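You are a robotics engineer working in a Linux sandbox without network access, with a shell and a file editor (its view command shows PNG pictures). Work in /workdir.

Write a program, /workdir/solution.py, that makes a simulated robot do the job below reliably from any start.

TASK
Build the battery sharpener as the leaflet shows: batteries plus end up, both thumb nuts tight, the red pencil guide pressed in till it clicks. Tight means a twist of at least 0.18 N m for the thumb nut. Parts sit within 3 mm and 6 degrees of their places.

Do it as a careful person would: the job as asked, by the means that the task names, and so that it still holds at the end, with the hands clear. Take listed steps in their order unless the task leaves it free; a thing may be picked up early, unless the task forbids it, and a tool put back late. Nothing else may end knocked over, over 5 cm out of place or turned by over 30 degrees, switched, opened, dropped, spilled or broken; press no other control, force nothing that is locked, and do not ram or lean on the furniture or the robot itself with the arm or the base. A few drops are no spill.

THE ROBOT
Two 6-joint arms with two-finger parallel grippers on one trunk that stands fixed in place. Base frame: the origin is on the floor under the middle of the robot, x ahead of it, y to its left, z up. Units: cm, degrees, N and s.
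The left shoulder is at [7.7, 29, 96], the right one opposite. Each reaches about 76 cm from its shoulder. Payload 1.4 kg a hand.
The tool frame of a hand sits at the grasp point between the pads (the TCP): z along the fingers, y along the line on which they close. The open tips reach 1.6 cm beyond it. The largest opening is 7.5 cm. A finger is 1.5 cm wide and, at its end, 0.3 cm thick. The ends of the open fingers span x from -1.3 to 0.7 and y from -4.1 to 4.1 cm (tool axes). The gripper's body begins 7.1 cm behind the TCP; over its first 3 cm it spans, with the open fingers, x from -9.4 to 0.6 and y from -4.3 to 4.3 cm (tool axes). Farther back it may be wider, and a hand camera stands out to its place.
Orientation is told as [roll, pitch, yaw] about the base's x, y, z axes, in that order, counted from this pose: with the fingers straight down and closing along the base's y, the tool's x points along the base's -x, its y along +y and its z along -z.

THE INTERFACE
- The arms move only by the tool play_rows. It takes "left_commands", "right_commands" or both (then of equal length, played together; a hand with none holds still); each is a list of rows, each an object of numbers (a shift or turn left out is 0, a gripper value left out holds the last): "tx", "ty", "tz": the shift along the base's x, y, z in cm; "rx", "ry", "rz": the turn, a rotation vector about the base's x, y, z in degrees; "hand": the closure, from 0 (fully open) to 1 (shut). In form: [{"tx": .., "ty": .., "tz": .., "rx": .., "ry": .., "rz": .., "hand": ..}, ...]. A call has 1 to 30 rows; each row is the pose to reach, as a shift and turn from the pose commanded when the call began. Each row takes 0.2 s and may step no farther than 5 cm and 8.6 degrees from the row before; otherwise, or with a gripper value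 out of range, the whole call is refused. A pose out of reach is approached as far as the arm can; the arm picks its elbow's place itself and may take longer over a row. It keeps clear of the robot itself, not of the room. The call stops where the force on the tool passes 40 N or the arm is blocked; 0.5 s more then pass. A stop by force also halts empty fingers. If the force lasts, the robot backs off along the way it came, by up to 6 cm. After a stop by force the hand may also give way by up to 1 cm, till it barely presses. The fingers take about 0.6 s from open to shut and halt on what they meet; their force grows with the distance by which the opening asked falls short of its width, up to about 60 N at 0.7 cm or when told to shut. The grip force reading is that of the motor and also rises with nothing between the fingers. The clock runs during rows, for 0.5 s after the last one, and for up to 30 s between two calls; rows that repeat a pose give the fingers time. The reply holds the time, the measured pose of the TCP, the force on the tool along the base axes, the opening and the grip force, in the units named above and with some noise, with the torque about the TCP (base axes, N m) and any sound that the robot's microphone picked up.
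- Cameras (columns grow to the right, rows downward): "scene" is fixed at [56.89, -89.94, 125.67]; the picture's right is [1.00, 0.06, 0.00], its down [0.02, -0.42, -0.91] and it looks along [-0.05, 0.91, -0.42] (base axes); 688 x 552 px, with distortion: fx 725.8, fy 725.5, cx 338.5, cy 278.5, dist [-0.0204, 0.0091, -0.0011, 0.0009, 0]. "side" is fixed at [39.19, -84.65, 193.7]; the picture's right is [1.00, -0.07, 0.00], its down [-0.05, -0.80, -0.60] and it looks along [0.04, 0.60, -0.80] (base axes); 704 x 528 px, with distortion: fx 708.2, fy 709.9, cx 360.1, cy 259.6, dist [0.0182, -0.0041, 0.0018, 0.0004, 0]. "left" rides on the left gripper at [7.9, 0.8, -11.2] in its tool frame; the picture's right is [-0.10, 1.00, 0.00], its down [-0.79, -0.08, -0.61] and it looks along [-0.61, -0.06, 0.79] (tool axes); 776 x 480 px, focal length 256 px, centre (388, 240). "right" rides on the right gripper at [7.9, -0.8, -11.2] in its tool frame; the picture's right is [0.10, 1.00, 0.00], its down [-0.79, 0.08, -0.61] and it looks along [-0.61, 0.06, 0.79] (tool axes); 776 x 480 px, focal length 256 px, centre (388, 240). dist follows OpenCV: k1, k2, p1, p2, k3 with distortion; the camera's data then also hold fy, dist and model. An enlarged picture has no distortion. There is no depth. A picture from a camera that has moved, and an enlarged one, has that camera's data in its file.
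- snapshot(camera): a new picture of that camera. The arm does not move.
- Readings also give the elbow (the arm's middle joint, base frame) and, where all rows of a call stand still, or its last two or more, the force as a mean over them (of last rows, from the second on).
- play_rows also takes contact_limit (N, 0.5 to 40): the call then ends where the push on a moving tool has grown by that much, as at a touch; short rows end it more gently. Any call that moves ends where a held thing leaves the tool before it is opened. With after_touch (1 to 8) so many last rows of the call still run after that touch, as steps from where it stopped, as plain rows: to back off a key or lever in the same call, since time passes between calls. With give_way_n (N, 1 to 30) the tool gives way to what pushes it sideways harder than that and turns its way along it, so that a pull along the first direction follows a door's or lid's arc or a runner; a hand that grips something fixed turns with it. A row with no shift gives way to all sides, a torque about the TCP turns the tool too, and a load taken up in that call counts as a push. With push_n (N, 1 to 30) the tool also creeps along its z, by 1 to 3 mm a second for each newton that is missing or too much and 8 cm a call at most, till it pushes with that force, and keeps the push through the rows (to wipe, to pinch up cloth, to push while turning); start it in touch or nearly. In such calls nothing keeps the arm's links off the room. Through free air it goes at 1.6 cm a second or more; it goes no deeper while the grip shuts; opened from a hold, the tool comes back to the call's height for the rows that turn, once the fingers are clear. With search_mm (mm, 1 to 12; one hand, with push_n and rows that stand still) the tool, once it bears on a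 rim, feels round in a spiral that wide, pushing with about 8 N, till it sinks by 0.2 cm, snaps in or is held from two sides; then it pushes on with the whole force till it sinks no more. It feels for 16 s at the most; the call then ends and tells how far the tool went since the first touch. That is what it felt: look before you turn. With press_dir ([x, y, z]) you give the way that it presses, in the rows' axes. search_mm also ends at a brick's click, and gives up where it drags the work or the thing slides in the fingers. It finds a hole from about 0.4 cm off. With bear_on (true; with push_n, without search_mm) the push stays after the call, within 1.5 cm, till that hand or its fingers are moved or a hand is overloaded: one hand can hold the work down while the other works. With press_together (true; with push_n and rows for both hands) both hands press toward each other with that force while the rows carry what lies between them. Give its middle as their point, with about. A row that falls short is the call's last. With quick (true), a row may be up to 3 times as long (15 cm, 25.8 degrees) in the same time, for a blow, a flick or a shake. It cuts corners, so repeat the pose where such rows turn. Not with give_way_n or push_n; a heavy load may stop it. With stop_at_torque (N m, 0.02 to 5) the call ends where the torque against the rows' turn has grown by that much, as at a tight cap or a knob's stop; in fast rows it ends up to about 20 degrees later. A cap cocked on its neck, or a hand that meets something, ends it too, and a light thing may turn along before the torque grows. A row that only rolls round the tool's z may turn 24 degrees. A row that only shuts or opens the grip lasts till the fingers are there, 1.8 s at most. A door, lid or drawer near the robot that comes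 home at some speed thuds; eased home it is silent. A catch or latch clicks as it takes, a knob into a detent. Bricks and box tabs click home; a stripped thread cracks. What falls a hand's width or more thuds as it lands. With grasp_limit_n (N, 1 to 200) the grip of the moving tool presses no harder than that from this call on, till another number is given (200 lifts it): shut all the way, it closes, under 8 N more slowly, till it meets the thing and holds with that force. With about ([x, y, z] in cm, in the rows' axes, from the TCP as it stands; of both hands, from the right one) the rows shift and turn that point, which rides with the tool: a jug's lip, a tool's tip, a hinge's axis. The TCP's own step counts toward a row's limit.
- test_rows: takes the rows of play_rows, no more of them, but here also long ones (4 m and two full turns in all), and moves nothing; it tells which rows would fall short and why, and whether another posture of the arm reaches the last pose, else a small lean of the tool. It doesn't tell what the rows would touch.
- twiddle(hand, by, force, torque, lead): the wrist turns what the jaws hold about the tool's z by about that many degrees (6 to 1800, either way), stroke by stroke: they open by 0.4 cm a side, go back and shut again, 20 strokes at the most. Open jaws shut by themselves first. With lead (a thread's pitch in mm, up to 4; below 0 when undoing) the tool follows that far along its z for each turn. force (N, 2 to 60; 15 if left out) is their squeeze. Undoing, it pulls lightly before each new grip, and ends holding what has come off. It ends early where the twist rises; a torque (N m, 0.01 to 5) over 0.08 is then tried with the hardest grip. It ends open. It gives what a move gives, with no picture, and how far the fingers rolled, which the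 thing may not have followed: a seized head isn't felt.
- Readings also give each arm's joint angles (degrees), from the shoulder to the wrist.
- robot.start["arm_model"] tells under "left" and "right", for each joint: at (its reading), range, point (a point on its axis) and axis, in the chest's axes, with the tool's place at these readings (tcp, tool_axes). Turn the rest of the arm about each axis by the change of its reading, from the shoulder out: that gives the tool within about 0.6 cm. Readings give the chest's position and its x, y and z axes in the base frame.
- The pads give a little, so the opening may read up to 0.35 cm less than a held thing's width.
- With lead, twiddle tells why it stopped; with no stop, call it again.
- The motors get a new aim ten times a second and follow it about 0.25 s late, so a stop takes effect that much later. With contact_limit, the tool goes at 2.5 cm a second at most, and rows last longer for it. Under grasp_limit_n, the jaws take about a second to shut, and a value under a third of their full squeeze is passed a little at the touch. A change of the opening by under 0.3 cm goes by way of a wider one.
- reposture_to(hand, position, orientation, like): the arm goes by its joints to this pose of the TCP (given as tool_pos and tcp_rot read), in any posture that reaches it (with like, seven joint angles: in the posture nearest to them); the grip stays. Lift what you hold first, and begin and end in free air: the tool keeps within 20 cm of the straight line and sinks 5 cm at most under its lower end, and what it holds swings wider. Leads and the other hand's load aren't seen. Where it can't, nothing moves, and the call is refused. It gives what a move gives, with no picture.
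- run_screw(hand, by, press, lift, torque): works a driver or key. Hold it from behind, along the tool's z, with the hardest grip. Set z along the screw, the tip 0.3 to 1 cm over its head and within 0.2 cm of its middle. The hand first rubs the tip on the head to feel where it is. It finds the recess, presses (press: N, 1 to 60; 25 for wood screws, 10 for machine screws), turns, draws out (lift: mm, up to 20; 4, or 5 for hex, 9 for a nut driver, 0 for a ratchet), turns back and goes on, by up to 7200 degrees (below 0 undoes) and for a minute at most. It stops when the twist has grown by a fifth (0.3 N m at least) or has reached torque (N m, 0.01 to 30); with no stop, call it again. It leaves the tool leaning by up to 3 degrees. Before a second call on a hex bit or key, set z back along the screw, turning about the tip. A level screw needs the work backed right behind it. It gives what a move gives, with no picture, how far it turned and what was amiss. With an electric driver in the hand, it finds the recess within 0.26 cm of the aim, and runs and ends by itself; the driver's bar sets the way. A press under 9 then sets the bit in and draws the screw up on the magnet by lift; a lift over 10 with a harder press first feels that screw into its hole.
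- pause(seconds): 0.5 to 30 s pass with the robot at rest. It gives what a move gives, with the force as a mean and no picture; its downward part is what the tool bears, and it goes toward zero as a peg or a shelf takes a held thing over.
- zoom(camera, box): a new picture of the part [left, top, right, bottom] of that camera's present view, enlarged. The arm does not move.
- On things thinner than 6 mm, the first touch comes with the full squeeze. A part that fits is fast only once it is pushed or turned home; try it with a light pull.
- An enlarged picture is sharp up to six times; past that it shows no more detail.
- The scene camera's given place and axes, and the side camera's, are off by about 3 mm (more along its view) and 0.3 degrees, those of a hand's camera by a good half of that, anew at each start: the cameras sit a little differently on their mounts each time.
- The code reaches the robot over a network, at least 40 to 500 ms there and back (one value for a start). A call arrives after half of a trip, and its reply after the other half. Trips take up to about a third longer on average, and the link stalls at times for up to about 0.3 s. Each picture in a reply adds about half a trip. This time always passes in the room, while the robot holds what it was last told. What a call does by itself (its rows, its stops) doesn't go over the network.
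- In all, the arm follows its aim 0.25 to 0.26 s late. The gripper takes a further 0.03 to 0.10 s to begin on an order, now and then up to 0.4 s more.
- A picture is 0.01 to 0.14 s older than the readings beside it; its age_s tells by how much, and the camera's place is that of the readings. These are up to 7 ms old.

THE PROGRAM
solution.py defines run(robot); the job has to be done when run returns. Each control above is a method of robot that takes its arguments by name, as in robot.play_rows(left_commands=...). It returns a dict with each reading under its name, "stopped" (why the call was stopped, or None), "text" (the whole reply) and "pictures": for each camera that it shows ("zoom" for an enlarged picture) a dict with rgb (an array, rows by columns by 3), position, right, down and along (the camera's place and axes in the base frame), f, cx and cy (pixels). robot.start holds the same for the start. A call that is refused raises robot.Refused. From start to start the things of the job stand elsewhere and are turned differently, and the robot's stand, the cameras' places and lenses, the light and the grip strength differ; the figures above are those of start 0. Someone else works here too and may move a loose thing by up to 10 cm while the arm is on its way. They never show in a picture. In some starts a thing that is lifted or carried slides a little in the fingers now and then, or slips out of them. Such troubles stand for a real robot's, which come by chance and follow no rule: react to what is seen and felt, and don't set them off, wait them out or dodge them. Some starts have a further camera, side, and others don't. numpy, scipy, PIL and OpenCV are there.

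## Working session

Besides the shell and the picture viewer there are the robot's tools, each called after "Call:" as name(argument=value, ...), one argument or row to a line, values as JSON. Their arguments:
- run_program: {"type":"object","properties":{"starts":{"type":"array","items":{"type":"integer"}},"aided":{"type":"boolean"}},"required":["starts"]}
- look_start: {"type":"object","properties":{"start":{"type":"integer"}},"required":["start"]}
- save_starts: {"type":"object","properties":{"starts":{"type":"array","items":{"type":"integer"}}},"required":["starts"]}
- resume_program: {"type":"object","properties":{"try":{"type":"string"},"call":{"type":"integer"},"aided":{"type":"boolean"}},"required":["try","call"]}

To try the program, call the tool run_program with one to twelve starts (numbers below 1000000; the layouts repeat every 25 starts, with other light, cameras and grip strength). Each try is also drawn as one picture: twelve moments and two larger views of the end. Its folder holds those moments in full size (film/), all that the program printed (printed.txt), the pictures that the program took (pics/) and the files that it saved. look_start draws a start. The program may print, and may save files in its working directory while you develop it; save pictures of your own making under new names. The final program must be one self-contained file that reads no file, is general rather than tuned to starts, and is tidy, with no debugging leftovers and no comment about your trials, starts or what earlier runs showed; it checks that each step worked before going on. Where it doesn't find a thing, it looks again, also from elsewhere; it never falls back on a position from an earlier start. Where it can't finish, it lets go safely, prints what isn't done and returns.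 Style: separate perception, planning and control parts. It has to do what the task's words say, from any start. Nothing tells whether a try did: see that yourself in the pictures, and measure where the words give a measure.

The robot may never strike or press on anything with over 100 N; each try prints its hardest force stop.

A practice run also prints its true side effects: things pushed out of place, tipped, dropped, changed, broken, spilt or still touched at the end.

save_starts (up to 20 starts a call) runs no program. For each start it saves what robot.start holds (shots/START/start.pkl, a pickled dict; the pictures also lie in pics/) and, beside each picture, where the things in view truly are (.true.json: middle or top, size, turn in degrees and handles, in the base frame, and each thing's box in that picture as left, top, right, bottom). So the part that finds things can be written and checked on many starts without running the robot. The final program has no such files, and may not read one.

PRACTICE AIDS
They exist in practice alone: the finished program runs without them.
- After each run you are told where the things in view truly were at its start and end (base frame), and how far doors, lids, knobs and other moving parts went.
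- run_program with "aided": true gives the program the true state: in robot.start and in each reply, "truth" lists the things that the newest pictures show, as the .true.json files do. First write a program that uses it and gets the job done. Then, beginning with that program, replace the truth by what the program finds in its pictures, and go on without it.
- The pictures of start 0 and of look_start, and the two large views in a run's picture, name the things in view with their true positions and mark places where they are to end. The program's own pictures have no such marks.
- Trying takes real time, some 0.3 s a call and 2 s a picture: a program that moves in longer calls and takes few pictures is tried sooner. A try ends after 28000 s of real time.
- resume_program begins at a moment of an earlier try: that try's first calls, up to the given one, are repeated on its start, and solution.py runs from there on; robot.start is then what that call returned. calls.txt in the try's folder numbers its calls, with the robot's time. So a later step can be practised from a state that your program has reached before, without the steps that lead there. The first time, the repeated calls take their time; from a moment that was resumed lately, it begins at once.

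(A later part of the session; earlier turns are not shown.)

```bash
cd /workdir; cat solution.py; ls dev src; wc -l src/*; cat dev/full.py; nproc; free -g
```

```text
import sys;sys.path.insert(0,'/workdir/dev')
from full import *
dev:
__pycache__
basic.py
brief.sh
build.py
bundle.py
colours.py
dims.py
dry.py
ed.py
errors.pkl
exp1.py
exp2.py
exp3.py
full.py
hand0.py
harness.py
kin.py
kit.py
layouts.py
monitor.sh
mont.py
part.sh
steps.sh
sv.py
t_base.py
t_cam.py
t_far.py
t_mot.py
t_right.py
util.py
vis.py

src:
__pycache__
a_geometry.py
b_models.py
c_vision.py
d_detect.py
e_chain.py
e_survey.py
f_plan.py
g_hand.py
h_job.py
head.txt
      0 src/__pycache__
    105 src/a_geometry.py
    257 src/b_models.py
    277 src/c_vision.py
    228 src/d_detect.py
     94 src/e_chain.py
    264 src/e_survey.py
    525 src/f_plan.py
    338 src/g_hand.py
    549 src/h_job.py
      6 src/head.txt
   2643 total
"""The whole program with logging."""
from kit import *
import kit,traceback,h_job
def run(robot):
    LOG[0]=open('log.txt','a')
    try: h_job.run(Counting(robot))
    except Exception: log(traceback.format_exc());print('ERROR',traceback.format_exc()[-300:])
    log('##### end cpu',time.process_time(),'rss',__import__('resource').getrusage(0).ru_maxrss//1000)
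2
               total        used        free      shared  buff/cache   available
Mem:               3           0           3           0           0           3
Swap:              0           0           0wc: src/__pycache__: Is a directory
```

```bash
cd /workdir; cat src/h_job.py
```

```text
from g_hand import *
# ======================================================================================
# Control: taking parts up and fitting them
# ======================================================================================

STANDING = (1.0, 1.0, 0.4, 0.008, 0.008, 0.1)  # how far a thing on the table may seem off its known pose
GRIPPED = (0.25, 0.12, 0.25, 0.012, 0.06, 0.02)  # and a held one, in the tool's axes
SEATED = (0.06, 0.06, 0.15, 0.012, 0.012, 0.01)  # and a fitted one, on the base
FITTED = (0.1, 0.1, 0.3, 0.03, 0.03, 0.03)  # and one that has just been let go there
FIRST_SEEN = (0.5, 0.5, 0.4, 0.02, 0.02, 0.03)  # and the base, to a hand that has just come
ANCHORED = (0.3, 0.3, 0.3, 0.004, 0.004, 0.02)  # and to one that has seen it from there before
IN_HOLE = (0.08, 0.08, 0.3, 0.003, 0.003, 0.003)  # and a rod, in its hole in the hood
GOOD_SIGHT, FAINT_SIGHT = 0.42, 0.28  # shares of a model's edges that a picture shows
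SEATED_WITHIN = 0.45
# Twists on a nut (N m); those that are read include about 0.05 of joint friction.
SNUG, TIGHT_READ, TIGHT_STOP = 0.13, 0.28, 0.26
THREAD_DEGREES = 3600
TRIES = 5


def alignment(part, target, turned):
    """The move that brings a part onto the target; a round part keeps its own turn."""
    if turned:
        return target @ part.inverse()
    return Pose().moved(np.r_[target.p - part.p, np.cross(part.R[:, 2], target.R[:, 2])], part.p)


class Builder:
    def __init__(self, robot):
        self.robot, self.world = robot, World()
        self.hands = [Hand(robot, side, self.world) for side in ("left", "right")]
        self.scout = Scout(robot, self.world, self.hands)
        self.anchor = None

    def make_way_for(self, hand):
        for other in self.hands:
            if other is not hand:
                other.park()

    # ---- looking closely

    def check_standing(self, hand, thing, radius):
        """The pose in which the hand's camera sees a thing that stands on the table."""
        view = hand.look(np.vstack([thing.corners + shift for shift in radius * np.r_[np.eye(3)[:2], -np.eye(3)[:2]]]))
        seen = sight([view], [thing], self.world.bodies([thing]), STANDING, radius)
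        log("standing", thing.kind, "q", seen.quality, seen.count, "shift", seen.pose.p - thing.pose.p, "lean", seen.pose.lean, show("stand " + thing.kind, view, [thing.at(seen.pose)], self.world.bodies([thing])))  # dev
        if seen.quality < GOOD_SIGHT:
            raise Setback(f"the {thing.kind} isn't where it was", thing)
        self.world.stand(thing, seen.pose)
        return seen.pose

    def check_held(self, hand, thing, view, radius=0.0):
        """Measures how the thing lies in the hand."""
        body = hand.held.at(hand.pose @ hand.held.pose)
        others = self.world.bodies(self.world.group(thing))
        spread = information_of(GRIPPED, hand.pose.R)
        seen = sight([view], [body], others, spread, radius)
        for slide in (0.5, 1.0, 1.5) if seen.quality < 0.6 else ():
            slid = sight([view], [body.at(body.pose.lifted(-slide))], others, spread, radius)
            seen = slid if slid.quality > seen.quality + 0.1 else seen
        held = hand.pose.inverse() @ seen.pose
        log("held", thing.kind, "q", seen.quality, seen.count, "change", hand.held.pose.twist_to(held) * [1, 1, 1, 57, 57, 57], "pinch", held((*GRIPS[thing.kind].axes[0], 1.5)), show("held " + thing.kind, view, [body.at(seen.pose)], others))  # dev
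        if seen.quality < FAINT_SIGHT:
            raise Setback(f"the {thing.kind} isn't in the hand")
        hand.held = body.at(held)
        return seen.pose

    def held_corners(self, hand):
        return hand.pose(hand.held.corners)

    # ---- taking up and setting down

    def pick(self, plan, thing):
        hand, kind = plan.hand, thing.kind
        grasp = thing.pose @ plan.grasp
        self.make_way_for(hand)
        hand.open(grip_width(kind, plan.grasp) + (1.2 if thing.fallen else 1.8))
        over = grasp.lifted(approach_height(kind))
        hand.travel(plan_vantage(self.world, hand, thing, over))
        was, pose = thing.pose, self.check_standing(hand, thing, 1.2)
        grasp = alignment(was, pose, kind in TURNED_PARTS) @ grasp
        hand.travel(grasp.lifted(approach_height(kind)))
        hand.reach(grasp, contact_limit=GENTLE)
        if unseen_share(self.world, hand, grasp, thing) < 0.4:
            was, pose = pose, self.check_standing(hand, thing, 0.3)
            grasp = alignment(was, pose, kind in TURNED_PARTS) @ grasp
            hand.move(hand.aimed.shifted(grasp.p - hand.pose.p), rest=1, contact_limit=GENTLE)
        self.close_on(hand, thing, pose)
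        hand.move(grasp.lifted(lift_height(kind)), step=0.5, rest=1)
        if unseen_share(self.world, hand, grasp, thing) < 0.4:
            self.check_held(hand, thing, hand.look(self.held_corners(hand)), 0.5)

    def close_on(self, hand, thing, pose):
        """Grips a thing that is at this pose between the fingers."""
        hand.shut(GRIPS[thing.kind].force)
        if not hand.spans(thing.at(pose)):
            hand.let_go(approach_height(thing.kind))
            raise Setback(f"the grip on the {thing.kind} missed", thing)
        hand.held = Body(thing.kind, hand.pose.inverse() @ pose)

    def carried_to(self, hand, plan, height):
        """The tool's pose with the held thing upright, this high over the plan's goal."""
        tool = (plan.goal @ plan.grasp).lifted(height)
        return alignment(tool @ hand.held.pose, plan.goal.lifted(height), hand.held.kind in TURNED_PARTS) @ tool

    def lower_and_let_go(self, hand, thing, depth):
        hand.move(hand.aimed.lifted(-depth - max(0, hand.aimed.p[2] - hand.pose.p[2])), step=0.25, rest=1, contact_limit=GENTLE)
        self.world.stand(thing, hand.pose @ hand.held.pose)
        hand.let_go(approach_height(thing.kind))

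    def set_down(self, plan, thing):
        hand, height = plan.hand, lift_height(thing.kind)
        hand.travel(self.carried_to(hand, plan, height), thing)
        part = self.check_held(hand, thing, hand.look(self.held_corners(hand)), 0.5)
        hand.move(alignment(part, plan.goal.lifted(height - 0.8), thing.kind in TURNED_PARTS) @ hand.aimed)
        self.lower_and_let_go(hand, thing, height - 0.6)
        self.check_standing(hand, thing, 0.8)

    def put_back(self, plan, thing):
        """Empties the hand after a setback: the thing goes back to where it stood, else to a free spot."""
        world, hand = self.world, plan.hand
        spots = free_spots(world, thing, [thing.pose.yaw], lambda spot: np.linalg.norm(spot.p - thing.pose.p))
        for spot in itertools.chain([thing.pose], itertools.islice(spots, 3)):
            if hand.held is None:
                return
            part = hand.pose @ hand.held.pose
            if hand.slipped:
                if np.linalg.norm((part.p - thing.pose.p)[:2]) > 1:
                    world.lose(thing, part)
                return hand.let_go(2)
            with contextlib.suppress(Setback):
                if thing.kind in STEP_OF and np.abs(world.base.pose.inverse()(part.p)[:2] / (10, 5)).max() < 1:
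                    rise = world.table + max(s.seat[2] + s.gates[0] for s in STEPS if s.kind == thing.kind) + 1 - part.p[2]
                    hand.sink(hand.aimed, -max(rise, 0), 24, contact_limit=GENTLE)
                self.set_down(plan._replace(goal=spot), thing)
        if hand.held:
            self.lower_and_let_go(hand, thing, self.held_corners(hand)[:, 2].min() - world.table)

    def carry(self, plan, thing, deliver):
        """Takes a thing up and has it delivered; the hand is empty afterwards, whatever happens."""
        try:
            self.pick(plan, thing)
            deliver(plan, thing)
        except Setback as setback:
            log("SETBACK", setback)  # dev
            plan.hand.bad_poses.append(plan.hand.pose)
            setback.suspect = setback.suspect or thing
            self.put_back(plan, thing)
            raise

    # ---- fitting

    def check_seat(self, hand, thing, step):
        """Where the held thing and its seat are, as one picture of each shows them."""
        world = self.world
        base, held = world.base, hand.held.at(hand.pose @ hand.held.pose)
        world.put(base, self.anchor or base.pose)
        frame = world.frame
        wide = hand.look(np.vstack([frame[0].corners, held.corners]))
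        close = hand.look(np.vstack([held.corners, base.pose(np.add(step.seat, UP * (step.gates[0] - 1.5)))]))
        part = self.check_held(hand, thing, close, 0.5)
        others = [*world.bodies([*frame, thing]), held.at(part)]
        afar = self.scout.views_from_afar(held.at(part), base.corners) if thing.kind == "hood" else []  # it hides the base
        seen = sight([wide, close, *afar], frame, others, ANCHORED if self.anchor else FIRST_SEEN, 0.8)
        log("frame q", seen.quality, seen.count, "shift", frame[0].pose.twist_to(seen.pose) * [1, 1, 1, 57, 57, 57], show("seat", wide, [b.at(seen.pose @ frame[0].pose.inverse() @ b.pose) for b in frame], others))  # dev
        if seen.quality < FAINT_SIGHT + 0.04:
            raise Setback("the base isn't where it was", base)
        world.put(base, seen.pose @ frame[0].pose.inverse() @ base.pose)
        seat = base.pose @ Pose(step.seat)
        for mate in world.fitted_as(step.mate):
            rest = [*world.bodies([mate, thing]), held.at(part)]
            guide = sight([close, wide], [mate], rest, SEATED) if mate not in frame[:1] else seen
            if guide.quality > GOOD_SIGHT:
                entry = seat(UP * step.gates[0])
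                shift = (guide.pose @ (base.pose @ Pose(STEP_OF[mate.kind].seat, base.pose.R.T @ mate.pose.R)).inverse())(entry) - entry
                seat = seat.shifted(shift * (1, 1, 0))
                log("mate q", guide.quality, guide.count, "shift", shift, show("mate", close, [mate.at(guide.pose)], rest))  # dev
        off = seat.inverse() @ part  # dev
        log("OFF", off.p, "lean", off.lean, "yaw", off.yaw)  # dev
        return part, seat

    def line_up(self, hand, thing, step, height):
        """Brings the held thing over its seat; tells how high over it the thing then is."""
        turned = thing.kind in TURNED_PARTS
        probes = np.array([(x - step.seat[0], y, thing.height - 1.6) for x, y in RODS] if turned else [(0, 0, 0)])
        for gain in (1.0, 0.7, 0.5, 0.5, 0.0):
            part, seat = self.check_seat(hand, thing, step)
            off = seat.inverse() @ part
            miss = np.linalg.norm((off(probes) - probes)[:, :2], axis=1).max()
            if not gain or (miss < 0.1 and abs(off.p[2] - height) < 0.25 and off.lean < 1.0):
                return off.p[2]
            better = alignment(part, seat @ Pose(UP * height), turned) @ hand.aimed
            hand.settle(hand.aimed.moved(hand.aimed.twist_to(better) * (gain if miss < 0.3 else 1.0)))

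    def feel_round(self, hand, thing):
        """Dabs the held thing down at spots and turns round the present one; tells whether it sank in."""
        pivot, level = (hand.pose @ hand.held.pose)((*GRIPS[thing.kind].axes[0], 0)), hand.pose.p[2]
        start = hand.aimed.lifted(hand.pressing)
        turning = 0.5 if thing.kind in TURNED_PARTS else plan_rocking(self.world, hand, thing, pivot, 15)
        for dab in range(1, 13):
            twist = np.r_[0.08 * np.sqrt(dab - 1) * direction(137.5 * dab) - 0.3 * UP, UP * np.radians(turning) * np.sin(dab)]
            spot, free = start.moved(twist, pivot), hand.aimed.lifted(start.p[2] + 0.35 - hand.aimed.p[2])
            hand.sink(spot, 0.3, 16, (0.17, 0.45)[dab % 2], 2.0, pivot, [free, *hand.line(free, spot.lifted(0.6), 1.0), spot.lifted(0.3)],
                      contact_limit=GENTLE)
            if hand.pose.p[2] < level - 0.25:
                log("DAB", dab)  # dev
                return True
        return False

    def height_over_seat(self, hand, thing, step):
        part, seat = self.check_seat(hand, thing, step)
        return (seat.inverse() @ part).p[2]

    def work_down(self, hand, thing, step, height, target, pace):
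        """Lowers the held thing from this height over its seat to the target, feeling round where it bears on something.

        Tells how high the thing then is.
        """
        for _ in range(4):
            if height < target + 0.3:
                break
            depth = height - target + 0.1 - hand.pressing
            hand.sink(hand.aimed, depth, int(np.clip(6 + depth / pace, 10, 30)), contact_limit=GENTLE)
            height = self.height_over_seat(hand, thing, step)
            if height > target + 0.3 and (hand.stopped or hand.pressing > 0.15):
                log("STUCK", 1, height)  # dev
                sank = self.feel_round(hand, thing)
                height = self.height_over_seat(hand, thing, step)
                if not sank:
                    break
        return height

    def pass_gates(self, plan, thing, step):
        """Lines the held thing up and takes it down to where it is let go; tells how far short of that it stays."""
        hand = plan.hand
        self.anchor = None
        height = self.line_up(hand, thing, step, step.gates[0] + 0.4)
        self.anchor = self.world.base.pose
        for gate in step.gates:
            if height > gate + 1.2:
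                height = self.work_down(hand, thing, step, height, gate + 0.5, 0.3)
            if thing.kind == "hood" and gate < step.gates[0] and height < gate + 1.2:
                height = self.line_up(hand, thing, step, gate + 0.4)
            target = max(gate - 0.7, plan.drop)
            height = self.work_down(hand, thing, step, height, target, 0.08)
            if height > target + 0.3:
                return height - plan.drop
        return self.work_down(hand, thing, step, height, plan.drop, 0.25) - plan.drop

    def lead_in(self, plan, thing, step):
        hand = plan.hand
        for _ in range(3):
            short = self.pass_gates(plan, thing, step)
            if short < (0.6 if thing.kind == "hood" else 0.3):
                return
            log("STUCK", 9, short)  # dev
            self.draw_up(hand, step.gates[0] + 0.7 - plan.drop - short + hand.pressing)
        raise Setback(f"the {thing.kind} doesn't go in")

    def draw_up(self, hand, rise):
        hand.sink(hand.aimed, -rise, int(np.clip(4 * rise, 8, 30)), contact_limit=GENTLE)
        hand.settle(hand.aimed)

    def release(self, plan, thing, step):
        """Lets go of a thing on its seat."""
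        hand, world = plan.hand, self.world
        part, seat = hand.pose @ hand.held.pose, world.base.pose @ Pose(step.seat)
        thing.pose = seat if thing.kind in TURNED_PARTS else alignment(part, seat, False) @ part
        world.fitted.append(thing)
        if thing.kind in ("thumb nut", "pencil guide"):
            thing.pose = thing.pose.lifted(plan.drop)
        if thing.kind == "thumb nut":
            hand.swing(thing.pose.p, -np.clip(wrap(yaw_and_tilt(hand.aimed)[0] - plan_strokes(world, hand, thing)[2]), 0, 60))
        hand.let_go(max(approach_height(thing.kind), step.gates[0] + 1 - plan.drop - GRIPS[thing.kind].floor))

    def check_fitted(self, hand, thing):
        """How far over its place on the base a thing is seen, once it has been let go."""
        world = self.world
        frame = [body for body in world.frame if body is not thing] or [world.base]
        for attempt in range(2):
            wide, close = hand.look(np.vstack([frame[0].corners, thing.corners])), hand.look(thing.corners)
            under = sight([wide], frame, world.bodies(frame), FIRST_SEEN, 0.8)
            if under.quality > GOOD_SIGHT:
                world.put(world.base, under.pose @ frame[0].pose.inverse() @ world.base.pose)
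            seen = max((sight([close], [thing.at(thing.pose.lifted(rise))], world.bodies([thing]), FITTED, 0.3)
                        for rise in (0, 0.7, 1.5)), key=lambda one: one.quality)
            log("AFTER", thing.kind, under.quality, seen.quality, seen.count, seen.pose.p - thing.pose.p, show("after", close, [thing.at(seen.pose)], world.bodies([thing])))  # dev
            rise = seen.pose.p[2] - thing.pose.p[2]
            if seen.quality > GOOD_SIGHT and (rise < SEATED_WITHIN or attempt):
                return rise
            if not attempt:
                hand.travel(plan_vantage(world, hand, thing, hand.aimed.lifted(2)))
        raise Setback(f"the {thing.kind} isn't seen in its place", thing)

    def insert(self, plan, thing):
        hand, world = plan.hand, self.world
        step, origin = STEPS[len(world.fitted)], thing.pose
        hand.travel(self.carried_to(hand, plan, step.gates[0] + 1.5), thing)
        hand.settle((self.carried_to(hand, plan, step.gates[0] + 0.9) @ hand.pose.inverse()) @ hand.aimed)
        for tries_left in (2, 1, 0):
            try:
                self.lead_in(plan, thing, step)
            except Setback:  # what slips out of the hand here may well have dropped onto its seat
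                if not hand.slipped:
                    raise
            held, grip = hand.held, hand.pose
            self.release(plan, thing, step)
            rise = self.check_fitted(hand, thing)
            if rise < SEATED_WITHIN or thing.kind in ("hood", "thumb nut", "pencil guide"):
                return world.stand(world.base, world.base.pose)
            if tries_left:
                part = thing.pose.lifted(rise)
                grasp = alignment(grip @ held.pose, part, thing.kind in TURNED_PARTS) @ grip
                hand.open(open_width(thing.kind, 0.5))
                hand.travel(grasp.lifted(approach_height(thing.kind)))
                hand.reach(grasp, contact_limit=GENTLE)
                self.close_on(hand, thing, part)
                world.fitted.pop().pose = origin
                self.draw_up(hand, step.gates[0] + 0.7 - rise)
        raise Setback(f"the {thing.kind} doesn't stay on its seat", thing)

    def rod_shortfall(self, hand, hood):
        """By how much, at worst, the rods stand less far out of the hood than they do when it lies flush."""
        world, view = self.world, hand.look(hood.corners)
        seen = sight([view], [hood], world.bodies([hood, world.base]), FIRST_SEEN, 1.0)
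        if seen.quality < GOOD_SIGHT:
            raise Setback("the hood isn't where it was", world.base)
        world.stand(world.base, seen.pose @ hood.pose.inverse() @ world.base.pose)
        shortfalls = []
        for rod in RODS:
            flush = seen.pose @ Pose((*rod, hood.shape.solids[1].z1))
            tip = max((sight([view], [Body("rod's tip", flush.lifted(-short))], [hood.at(seen.pose)], IN_HOLE)
                       for short in (0, 0.3)), key=lambda one: one.quality)
            plain = tip.quality > GOOD_SIGHT and tip.count > 20
            shortfalls.append(flush.p[2] - tip.pose.p[2] if plain else 0.2 * seen.pose.lean)
            log("BED", plain, tip.quality, tip.count, shortfalls[-1], "lean", seen.pose.lean, show("bed", view, [hood.at(seen.pose), Body("rod's tip", tip.pose)]))  # dev
        return max(shortfalls), seen.pose

    def bed_down(self):
        """Works the hood past the shoulders of the rods, if it has come to rest on them."""
        hood = self.world.fitted[-1]
        plan = plan_regrasp(self.world, self.hands, hood)
        if plan.grasp is None:
            raise Setback("no hand can reach the hood", self.world.base)
        hand = plan.hand
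        self.make_way_for(hand)
        hand.open(open_width(hood.kind))
        for sway in (0.3, 0.45, 0.25, 0.5, 0.35):
            hand.travel((hood.pose @ plan.grasp).lifted(5.5))
            shortfall, pose = self.rod_shortfall(hand, hood)
            if shortfall < 0.19:
                return
            hand.reach(upright(pose.p, pose.yaw) @ plan.grasp, contact_limit=GENTLE)
            hand.shut(GRIPS[hood.kind].force)
            raised = hand.aimed.lifted(0.6)
            hand.sink(raised, 1.1, 30, sway, 1.0, pose((*GRIPS[hood.kind].axes[0], 0)), [raised] * 2)
            hand.move(hand.pose)
            hand.let_go(approach_height(hood.kind))
        raise Setback("the hood doesn't lie flush")

    def centre_on(self, hand, thing, grasp):
        """Looks at a fitted round thing, and brings the tool to this pose relative to it."""
        view = hand.look(thing.corners)
        seen = sight([view], [thing], self.world.bodies([thing]), (0.3, 0.3, 0.3, 0.01, 0.01, 0.1), 0.6)
        log("centre", seen.quality, seen.pose.p - thing.pose.p, show("centre", view, [thing.at(seen.pose)]))  # dev
        if seen.quality < GOOD_SIGHT:
            raise Setback(f"the {thing.kind} isn't where it was", thing)
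        thing.pose = upright(seen.pose.p, seen.pose.yaw)
        hand.move((upright(seen.pose.p) @ grasp @ hand.pose.inverse()) @ hand.aimed, step=0.4, rest=1, contact_limit=GENTLE)

    def take_nut(self, hand, nut):
        """Brings the open hand over a nut on its rod; tells the grasp at which a stroke begins and the stroke's degrees."""
        tilt, first, last = plan_strokes(self.world, hand, nut)
        log("strokes", tilt, first, last)  # dev
        if first - last < 30:
            raise Setback("no room to turn the nut")
        grasp = grasp_on(nut.kind, (0, 0), first, tilt)
        hand.open(open_width(nut.kind))
        hand.travel((upright(nut.pose.p) @ grasp).lifted(2.5))
        self.centre_on(hand, nut, grasp.lifted(1.0))
        return grasp, first - last

    def twist_nut(self, hand, nut, degrees):
        """Turns the gripped nut slowly while bearing down, so that the base stays; tells whether it took the full twist."""
        hand.move(hand.aimed.lifted(-1.2), step=0.3, rest=1)
        angles = np.cumsum([0.7] * 8 + [2.5] * 22)
        arc = [hand.aimed.moved(np.radians([0, 0, 0, 0, 0, -angle]), nut.pose.p) for angle in angles[angles < degrees]]
        hand.play(arc, stop_at_torque=TIGHT_STOP)
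        tight, twist = "torque" in (hand.stopped or "") or hand.torque[2] > TIGHT_READ, hand.torque[2]
        log("TWIST", tight, twist, hand.stopped)  # dev
        hand.move(hand.pose)
        return tight, twist

    def screw_down(self, hand, nut, snug=False):
        """Runs a nut down its thread stroke by stroke, and tightens it; tells how many strokes that took."""
        grasp, stroke = self.take_nut(hand, nut)
        tries = 6
        for count in range(1, int(THREAD_DEGREES / stroke) + tries):
            self.centre_on(hand, nut, grasp)
            if np.linalg.norm((hand.aimed.p - hand.pose.p)[:2]) > 0.7:
                raise Setback("the hand doesn't get to the nut", nut)
            hand.shut(60 if snug else GRIPS[nut.kind].force)
            if not hand.spans(nut):
                raise Setback("the grip on the nut missed", nut)
            if snug:
                tight, twist = self.twist_nut(hand, nut, stroke)
                if tight:
                    hand.let_go(3)
                    return count
                snug, tries = twist > SNUG, tries - 1
            else:
                snug = not hand.swing(nut.pose.p, -stroke, sink=0.04, stop_at_torque=0.15) or hand.torque[2] > SNUG
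            hand.open(open_width(nut.kind))
            hand.swing(nut.pose.p, wrap(yaw_and_tilt(grasp)[0] - yaw_and_tilt(hand.aimed)[0]))
            if tries <= 0 and snug:
                break
        raise Setback("the nut doesn't get tight")

    def tighten(self, nut, snug=False):
        hand = nut_hand(self.world, self.hands, nut)
        self.make_way_for(hand)
        return self.screw_down(hand, nut, snug)

    def go_over_nuts(self):
        """Tries the nuts in turn till both are tight at once: either may have drawn the hood down from under the other."""
        strokes = []
        for nut in 3 * self.world.fitted_as("thumb nut"):
            strokes.append(self.tighten(nut, snug=True))
            if strokes[-2:] == [1, 1]:
                return
        raise Setback("the nuts don't stay tight")

    def press_home(self):
        """Presses on the pencil guide with the shut fingertips till it clicks, and then firmly."""
        world, guide = self.world, self.world.fitted[-1]
        hand, tips = plan_press(world, self.hands, guide)
        self.make_way_for(hand)
        hand.open(0.0)
        hand.travel((upright(guide.pose.p) @ tips).lifted(2.5))
        for most in (3.0, 3.6):
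            self.centre_on(hand, guide, tips.lifted(1.0))
            self.centre_on(hand, guide, tips.lifted(0.3))
            hand.hang, clicks = hand.pose.p[2] - hand.aimed.p[2], hand.clicks
            while hand.move(hand.aimed.lifted(-0.5), step=0.2, rest=2) and hand.pressing < (1.4 if hand.clicks > clicks else most):
                if hand.pose.p[2] < guide.pose.p[2]:
                    break
            hand.move(hand.pose.lifted(2.5))
            guide.pose = world.base.pose @ Pose(STEPS[-1].seat)
            log("CLICK", hand.clicks - clicks)  # dev
            if self.check_fitted(hand, guide) < (SEATED_WITHIN if hand.clicks > clicks else 0.12):
                return
        raise Setback("the pencil guide doesn't click in", guide)

    # ---- the whole job

    def make_room_for(self, thing):
        """Moves a part that keeps the hands from a thing."""
        neighbour, move = plan_clearing(self.world, self.hands, thing)
        if move is None:
            raise Setback(f"no hand can get at the {thing.kind}", thing)
        log("== clear", neighbour.kind, move.goal.p, move.hand.side, move.cost)  # dev
        self.carry(move, neighbour, self.set_down)

    def stand_up(self, thing):
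        for _ in range(6):
            if not thing.fallen:
                return
            plan = plan_righting(self.world, self.hands, thing)
            if plan:
                log("== right", thing.kind, plan.goal.p, plan.goal.lean, plan.hand.side, plan.cost, np.round(yaw_and_tilt(thing.pose @ plan.grasp)), np.round(yaw_and_tilt(plan.goal @ plan.grasp)))  # dev
                self.carry(plan, thing, self.set_down)
            else:
                self.make_room_for(thing)
        raise Setback(f"the {thing.kind} doesn't get upright", thing)

    def fit_next(self):
        world = self.world
        step = STEPS[len(world.fitted)]
        if not world.loose(step.kind):
            raise Setback(f"the {step.kind} can't be found")
        for thing in world.standing:
            self.stand_up(thing)
        move = None if world.fitted_as("motor") else plan_base_move(world, self.hands, 25 if world.fitted_as("cutter head") else 3)
        if move:
            log("== base to", move.goal.p, move.goal.yaw, move.hand.side, move.cost, yaw_and_tilt(world.base.pose @ move.grasp))  # dev
            self.carry(move, world.base, self.set_down)
        thing = world.loose(step.kind)[0]
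        for _ in range(5):
            plan, direct = plan_fitting(world, self.hands, thing, step)
            if plan.grasp is None:
                self.make_room_for(thing)
                continue
            log("==", step.kind, "direct" if direct else plan.goal.p, plan.hand.side, plan.cost, np.round(yaw_and_tilt(thing.pose @ plan.grasp)), np.round(yaw_and_tilt(plan.goal @ plan.grasp)), plan.drop)  # dev
            self.carry(plan, thing, self.insert if direct else self.set_down)
            if direct:
                return
        raise Setback(f"no hand can bring the {step.kind} to its place", thing)

    def tasks(self):
        """The job's tasks in their order: what each is, its action, and how many parts are to be on the base before it."""
        yield "find the parts", self.scout.survey, 0
        for count, step in enumerate(STEPS):
            yield f"fit the {step.kind}", self.fit_next, count
            if step.kind == "hood":
                yield "bed the hood down", self.bed_down, count + 1
            if step.kind == "thumb nut":
                yield "tighten that thumb nut", lambda: self.tighten(self.world.fitted[-1]), count + 1
            if step is STEP_OF["thumb nut"]:
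                yield "try both thumb nuts", self.go_over_nuts, count + 1
        yield "press the pencil guide in", self.press_home, len(STEPS)

    def withdraw(self):
        """Takes both hands away from the work."""
        for hand in sorted(self.hands, key=lambda hand: hand.pose.p[2]):
            with contextlib.suppress(Setback):
                if hand.closure == 1:
                    hand.open(hand.opening + 1)
                if hand.pose.p[2] < self.world.table + 20:
                    hand.move(hand.pose.lifted(2.5), contact_limit=GENTLE)
                hand.park()
                hand.open(MOST_OPEN)

    def build(self):
        """Works through the tasks, looking round anew after each setback; tells what is left undone, and why."""
        tasks, at, setbacks = list(self.tasks()), 0, Counter()
        while at < len(tasks):
            try:
                log("########", tasks[at][0])  # dev
                tasks[at][1]()
                at += 1
            except Setback as setback:
                log("SETBACK!", setback)  # dev
                setbacks[at] += 1
                self.withdraw()
                if setbacks[at] >= TRIES:
                    return [name for name, _, _ in tasks[at:]], setback
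                if at:
                    with contextlib.suppress(Setback):
                        self.scout.look_again(setback.suspect)
                    while tasks[at][2] > len(self.world.fitted):
                        at -= 1
                    at += tasks[at][1] == self.fit_next and tasks[at][2] < len(self.world.fitted)
        self.withdraw()
        return [], None


def run(robot):
    undone, reason = Builder(robot).build()
    print(f"Stopped, as {reason}. Not done: {'; '.join(undone)}." if undone else "The sharpener is built.")
```

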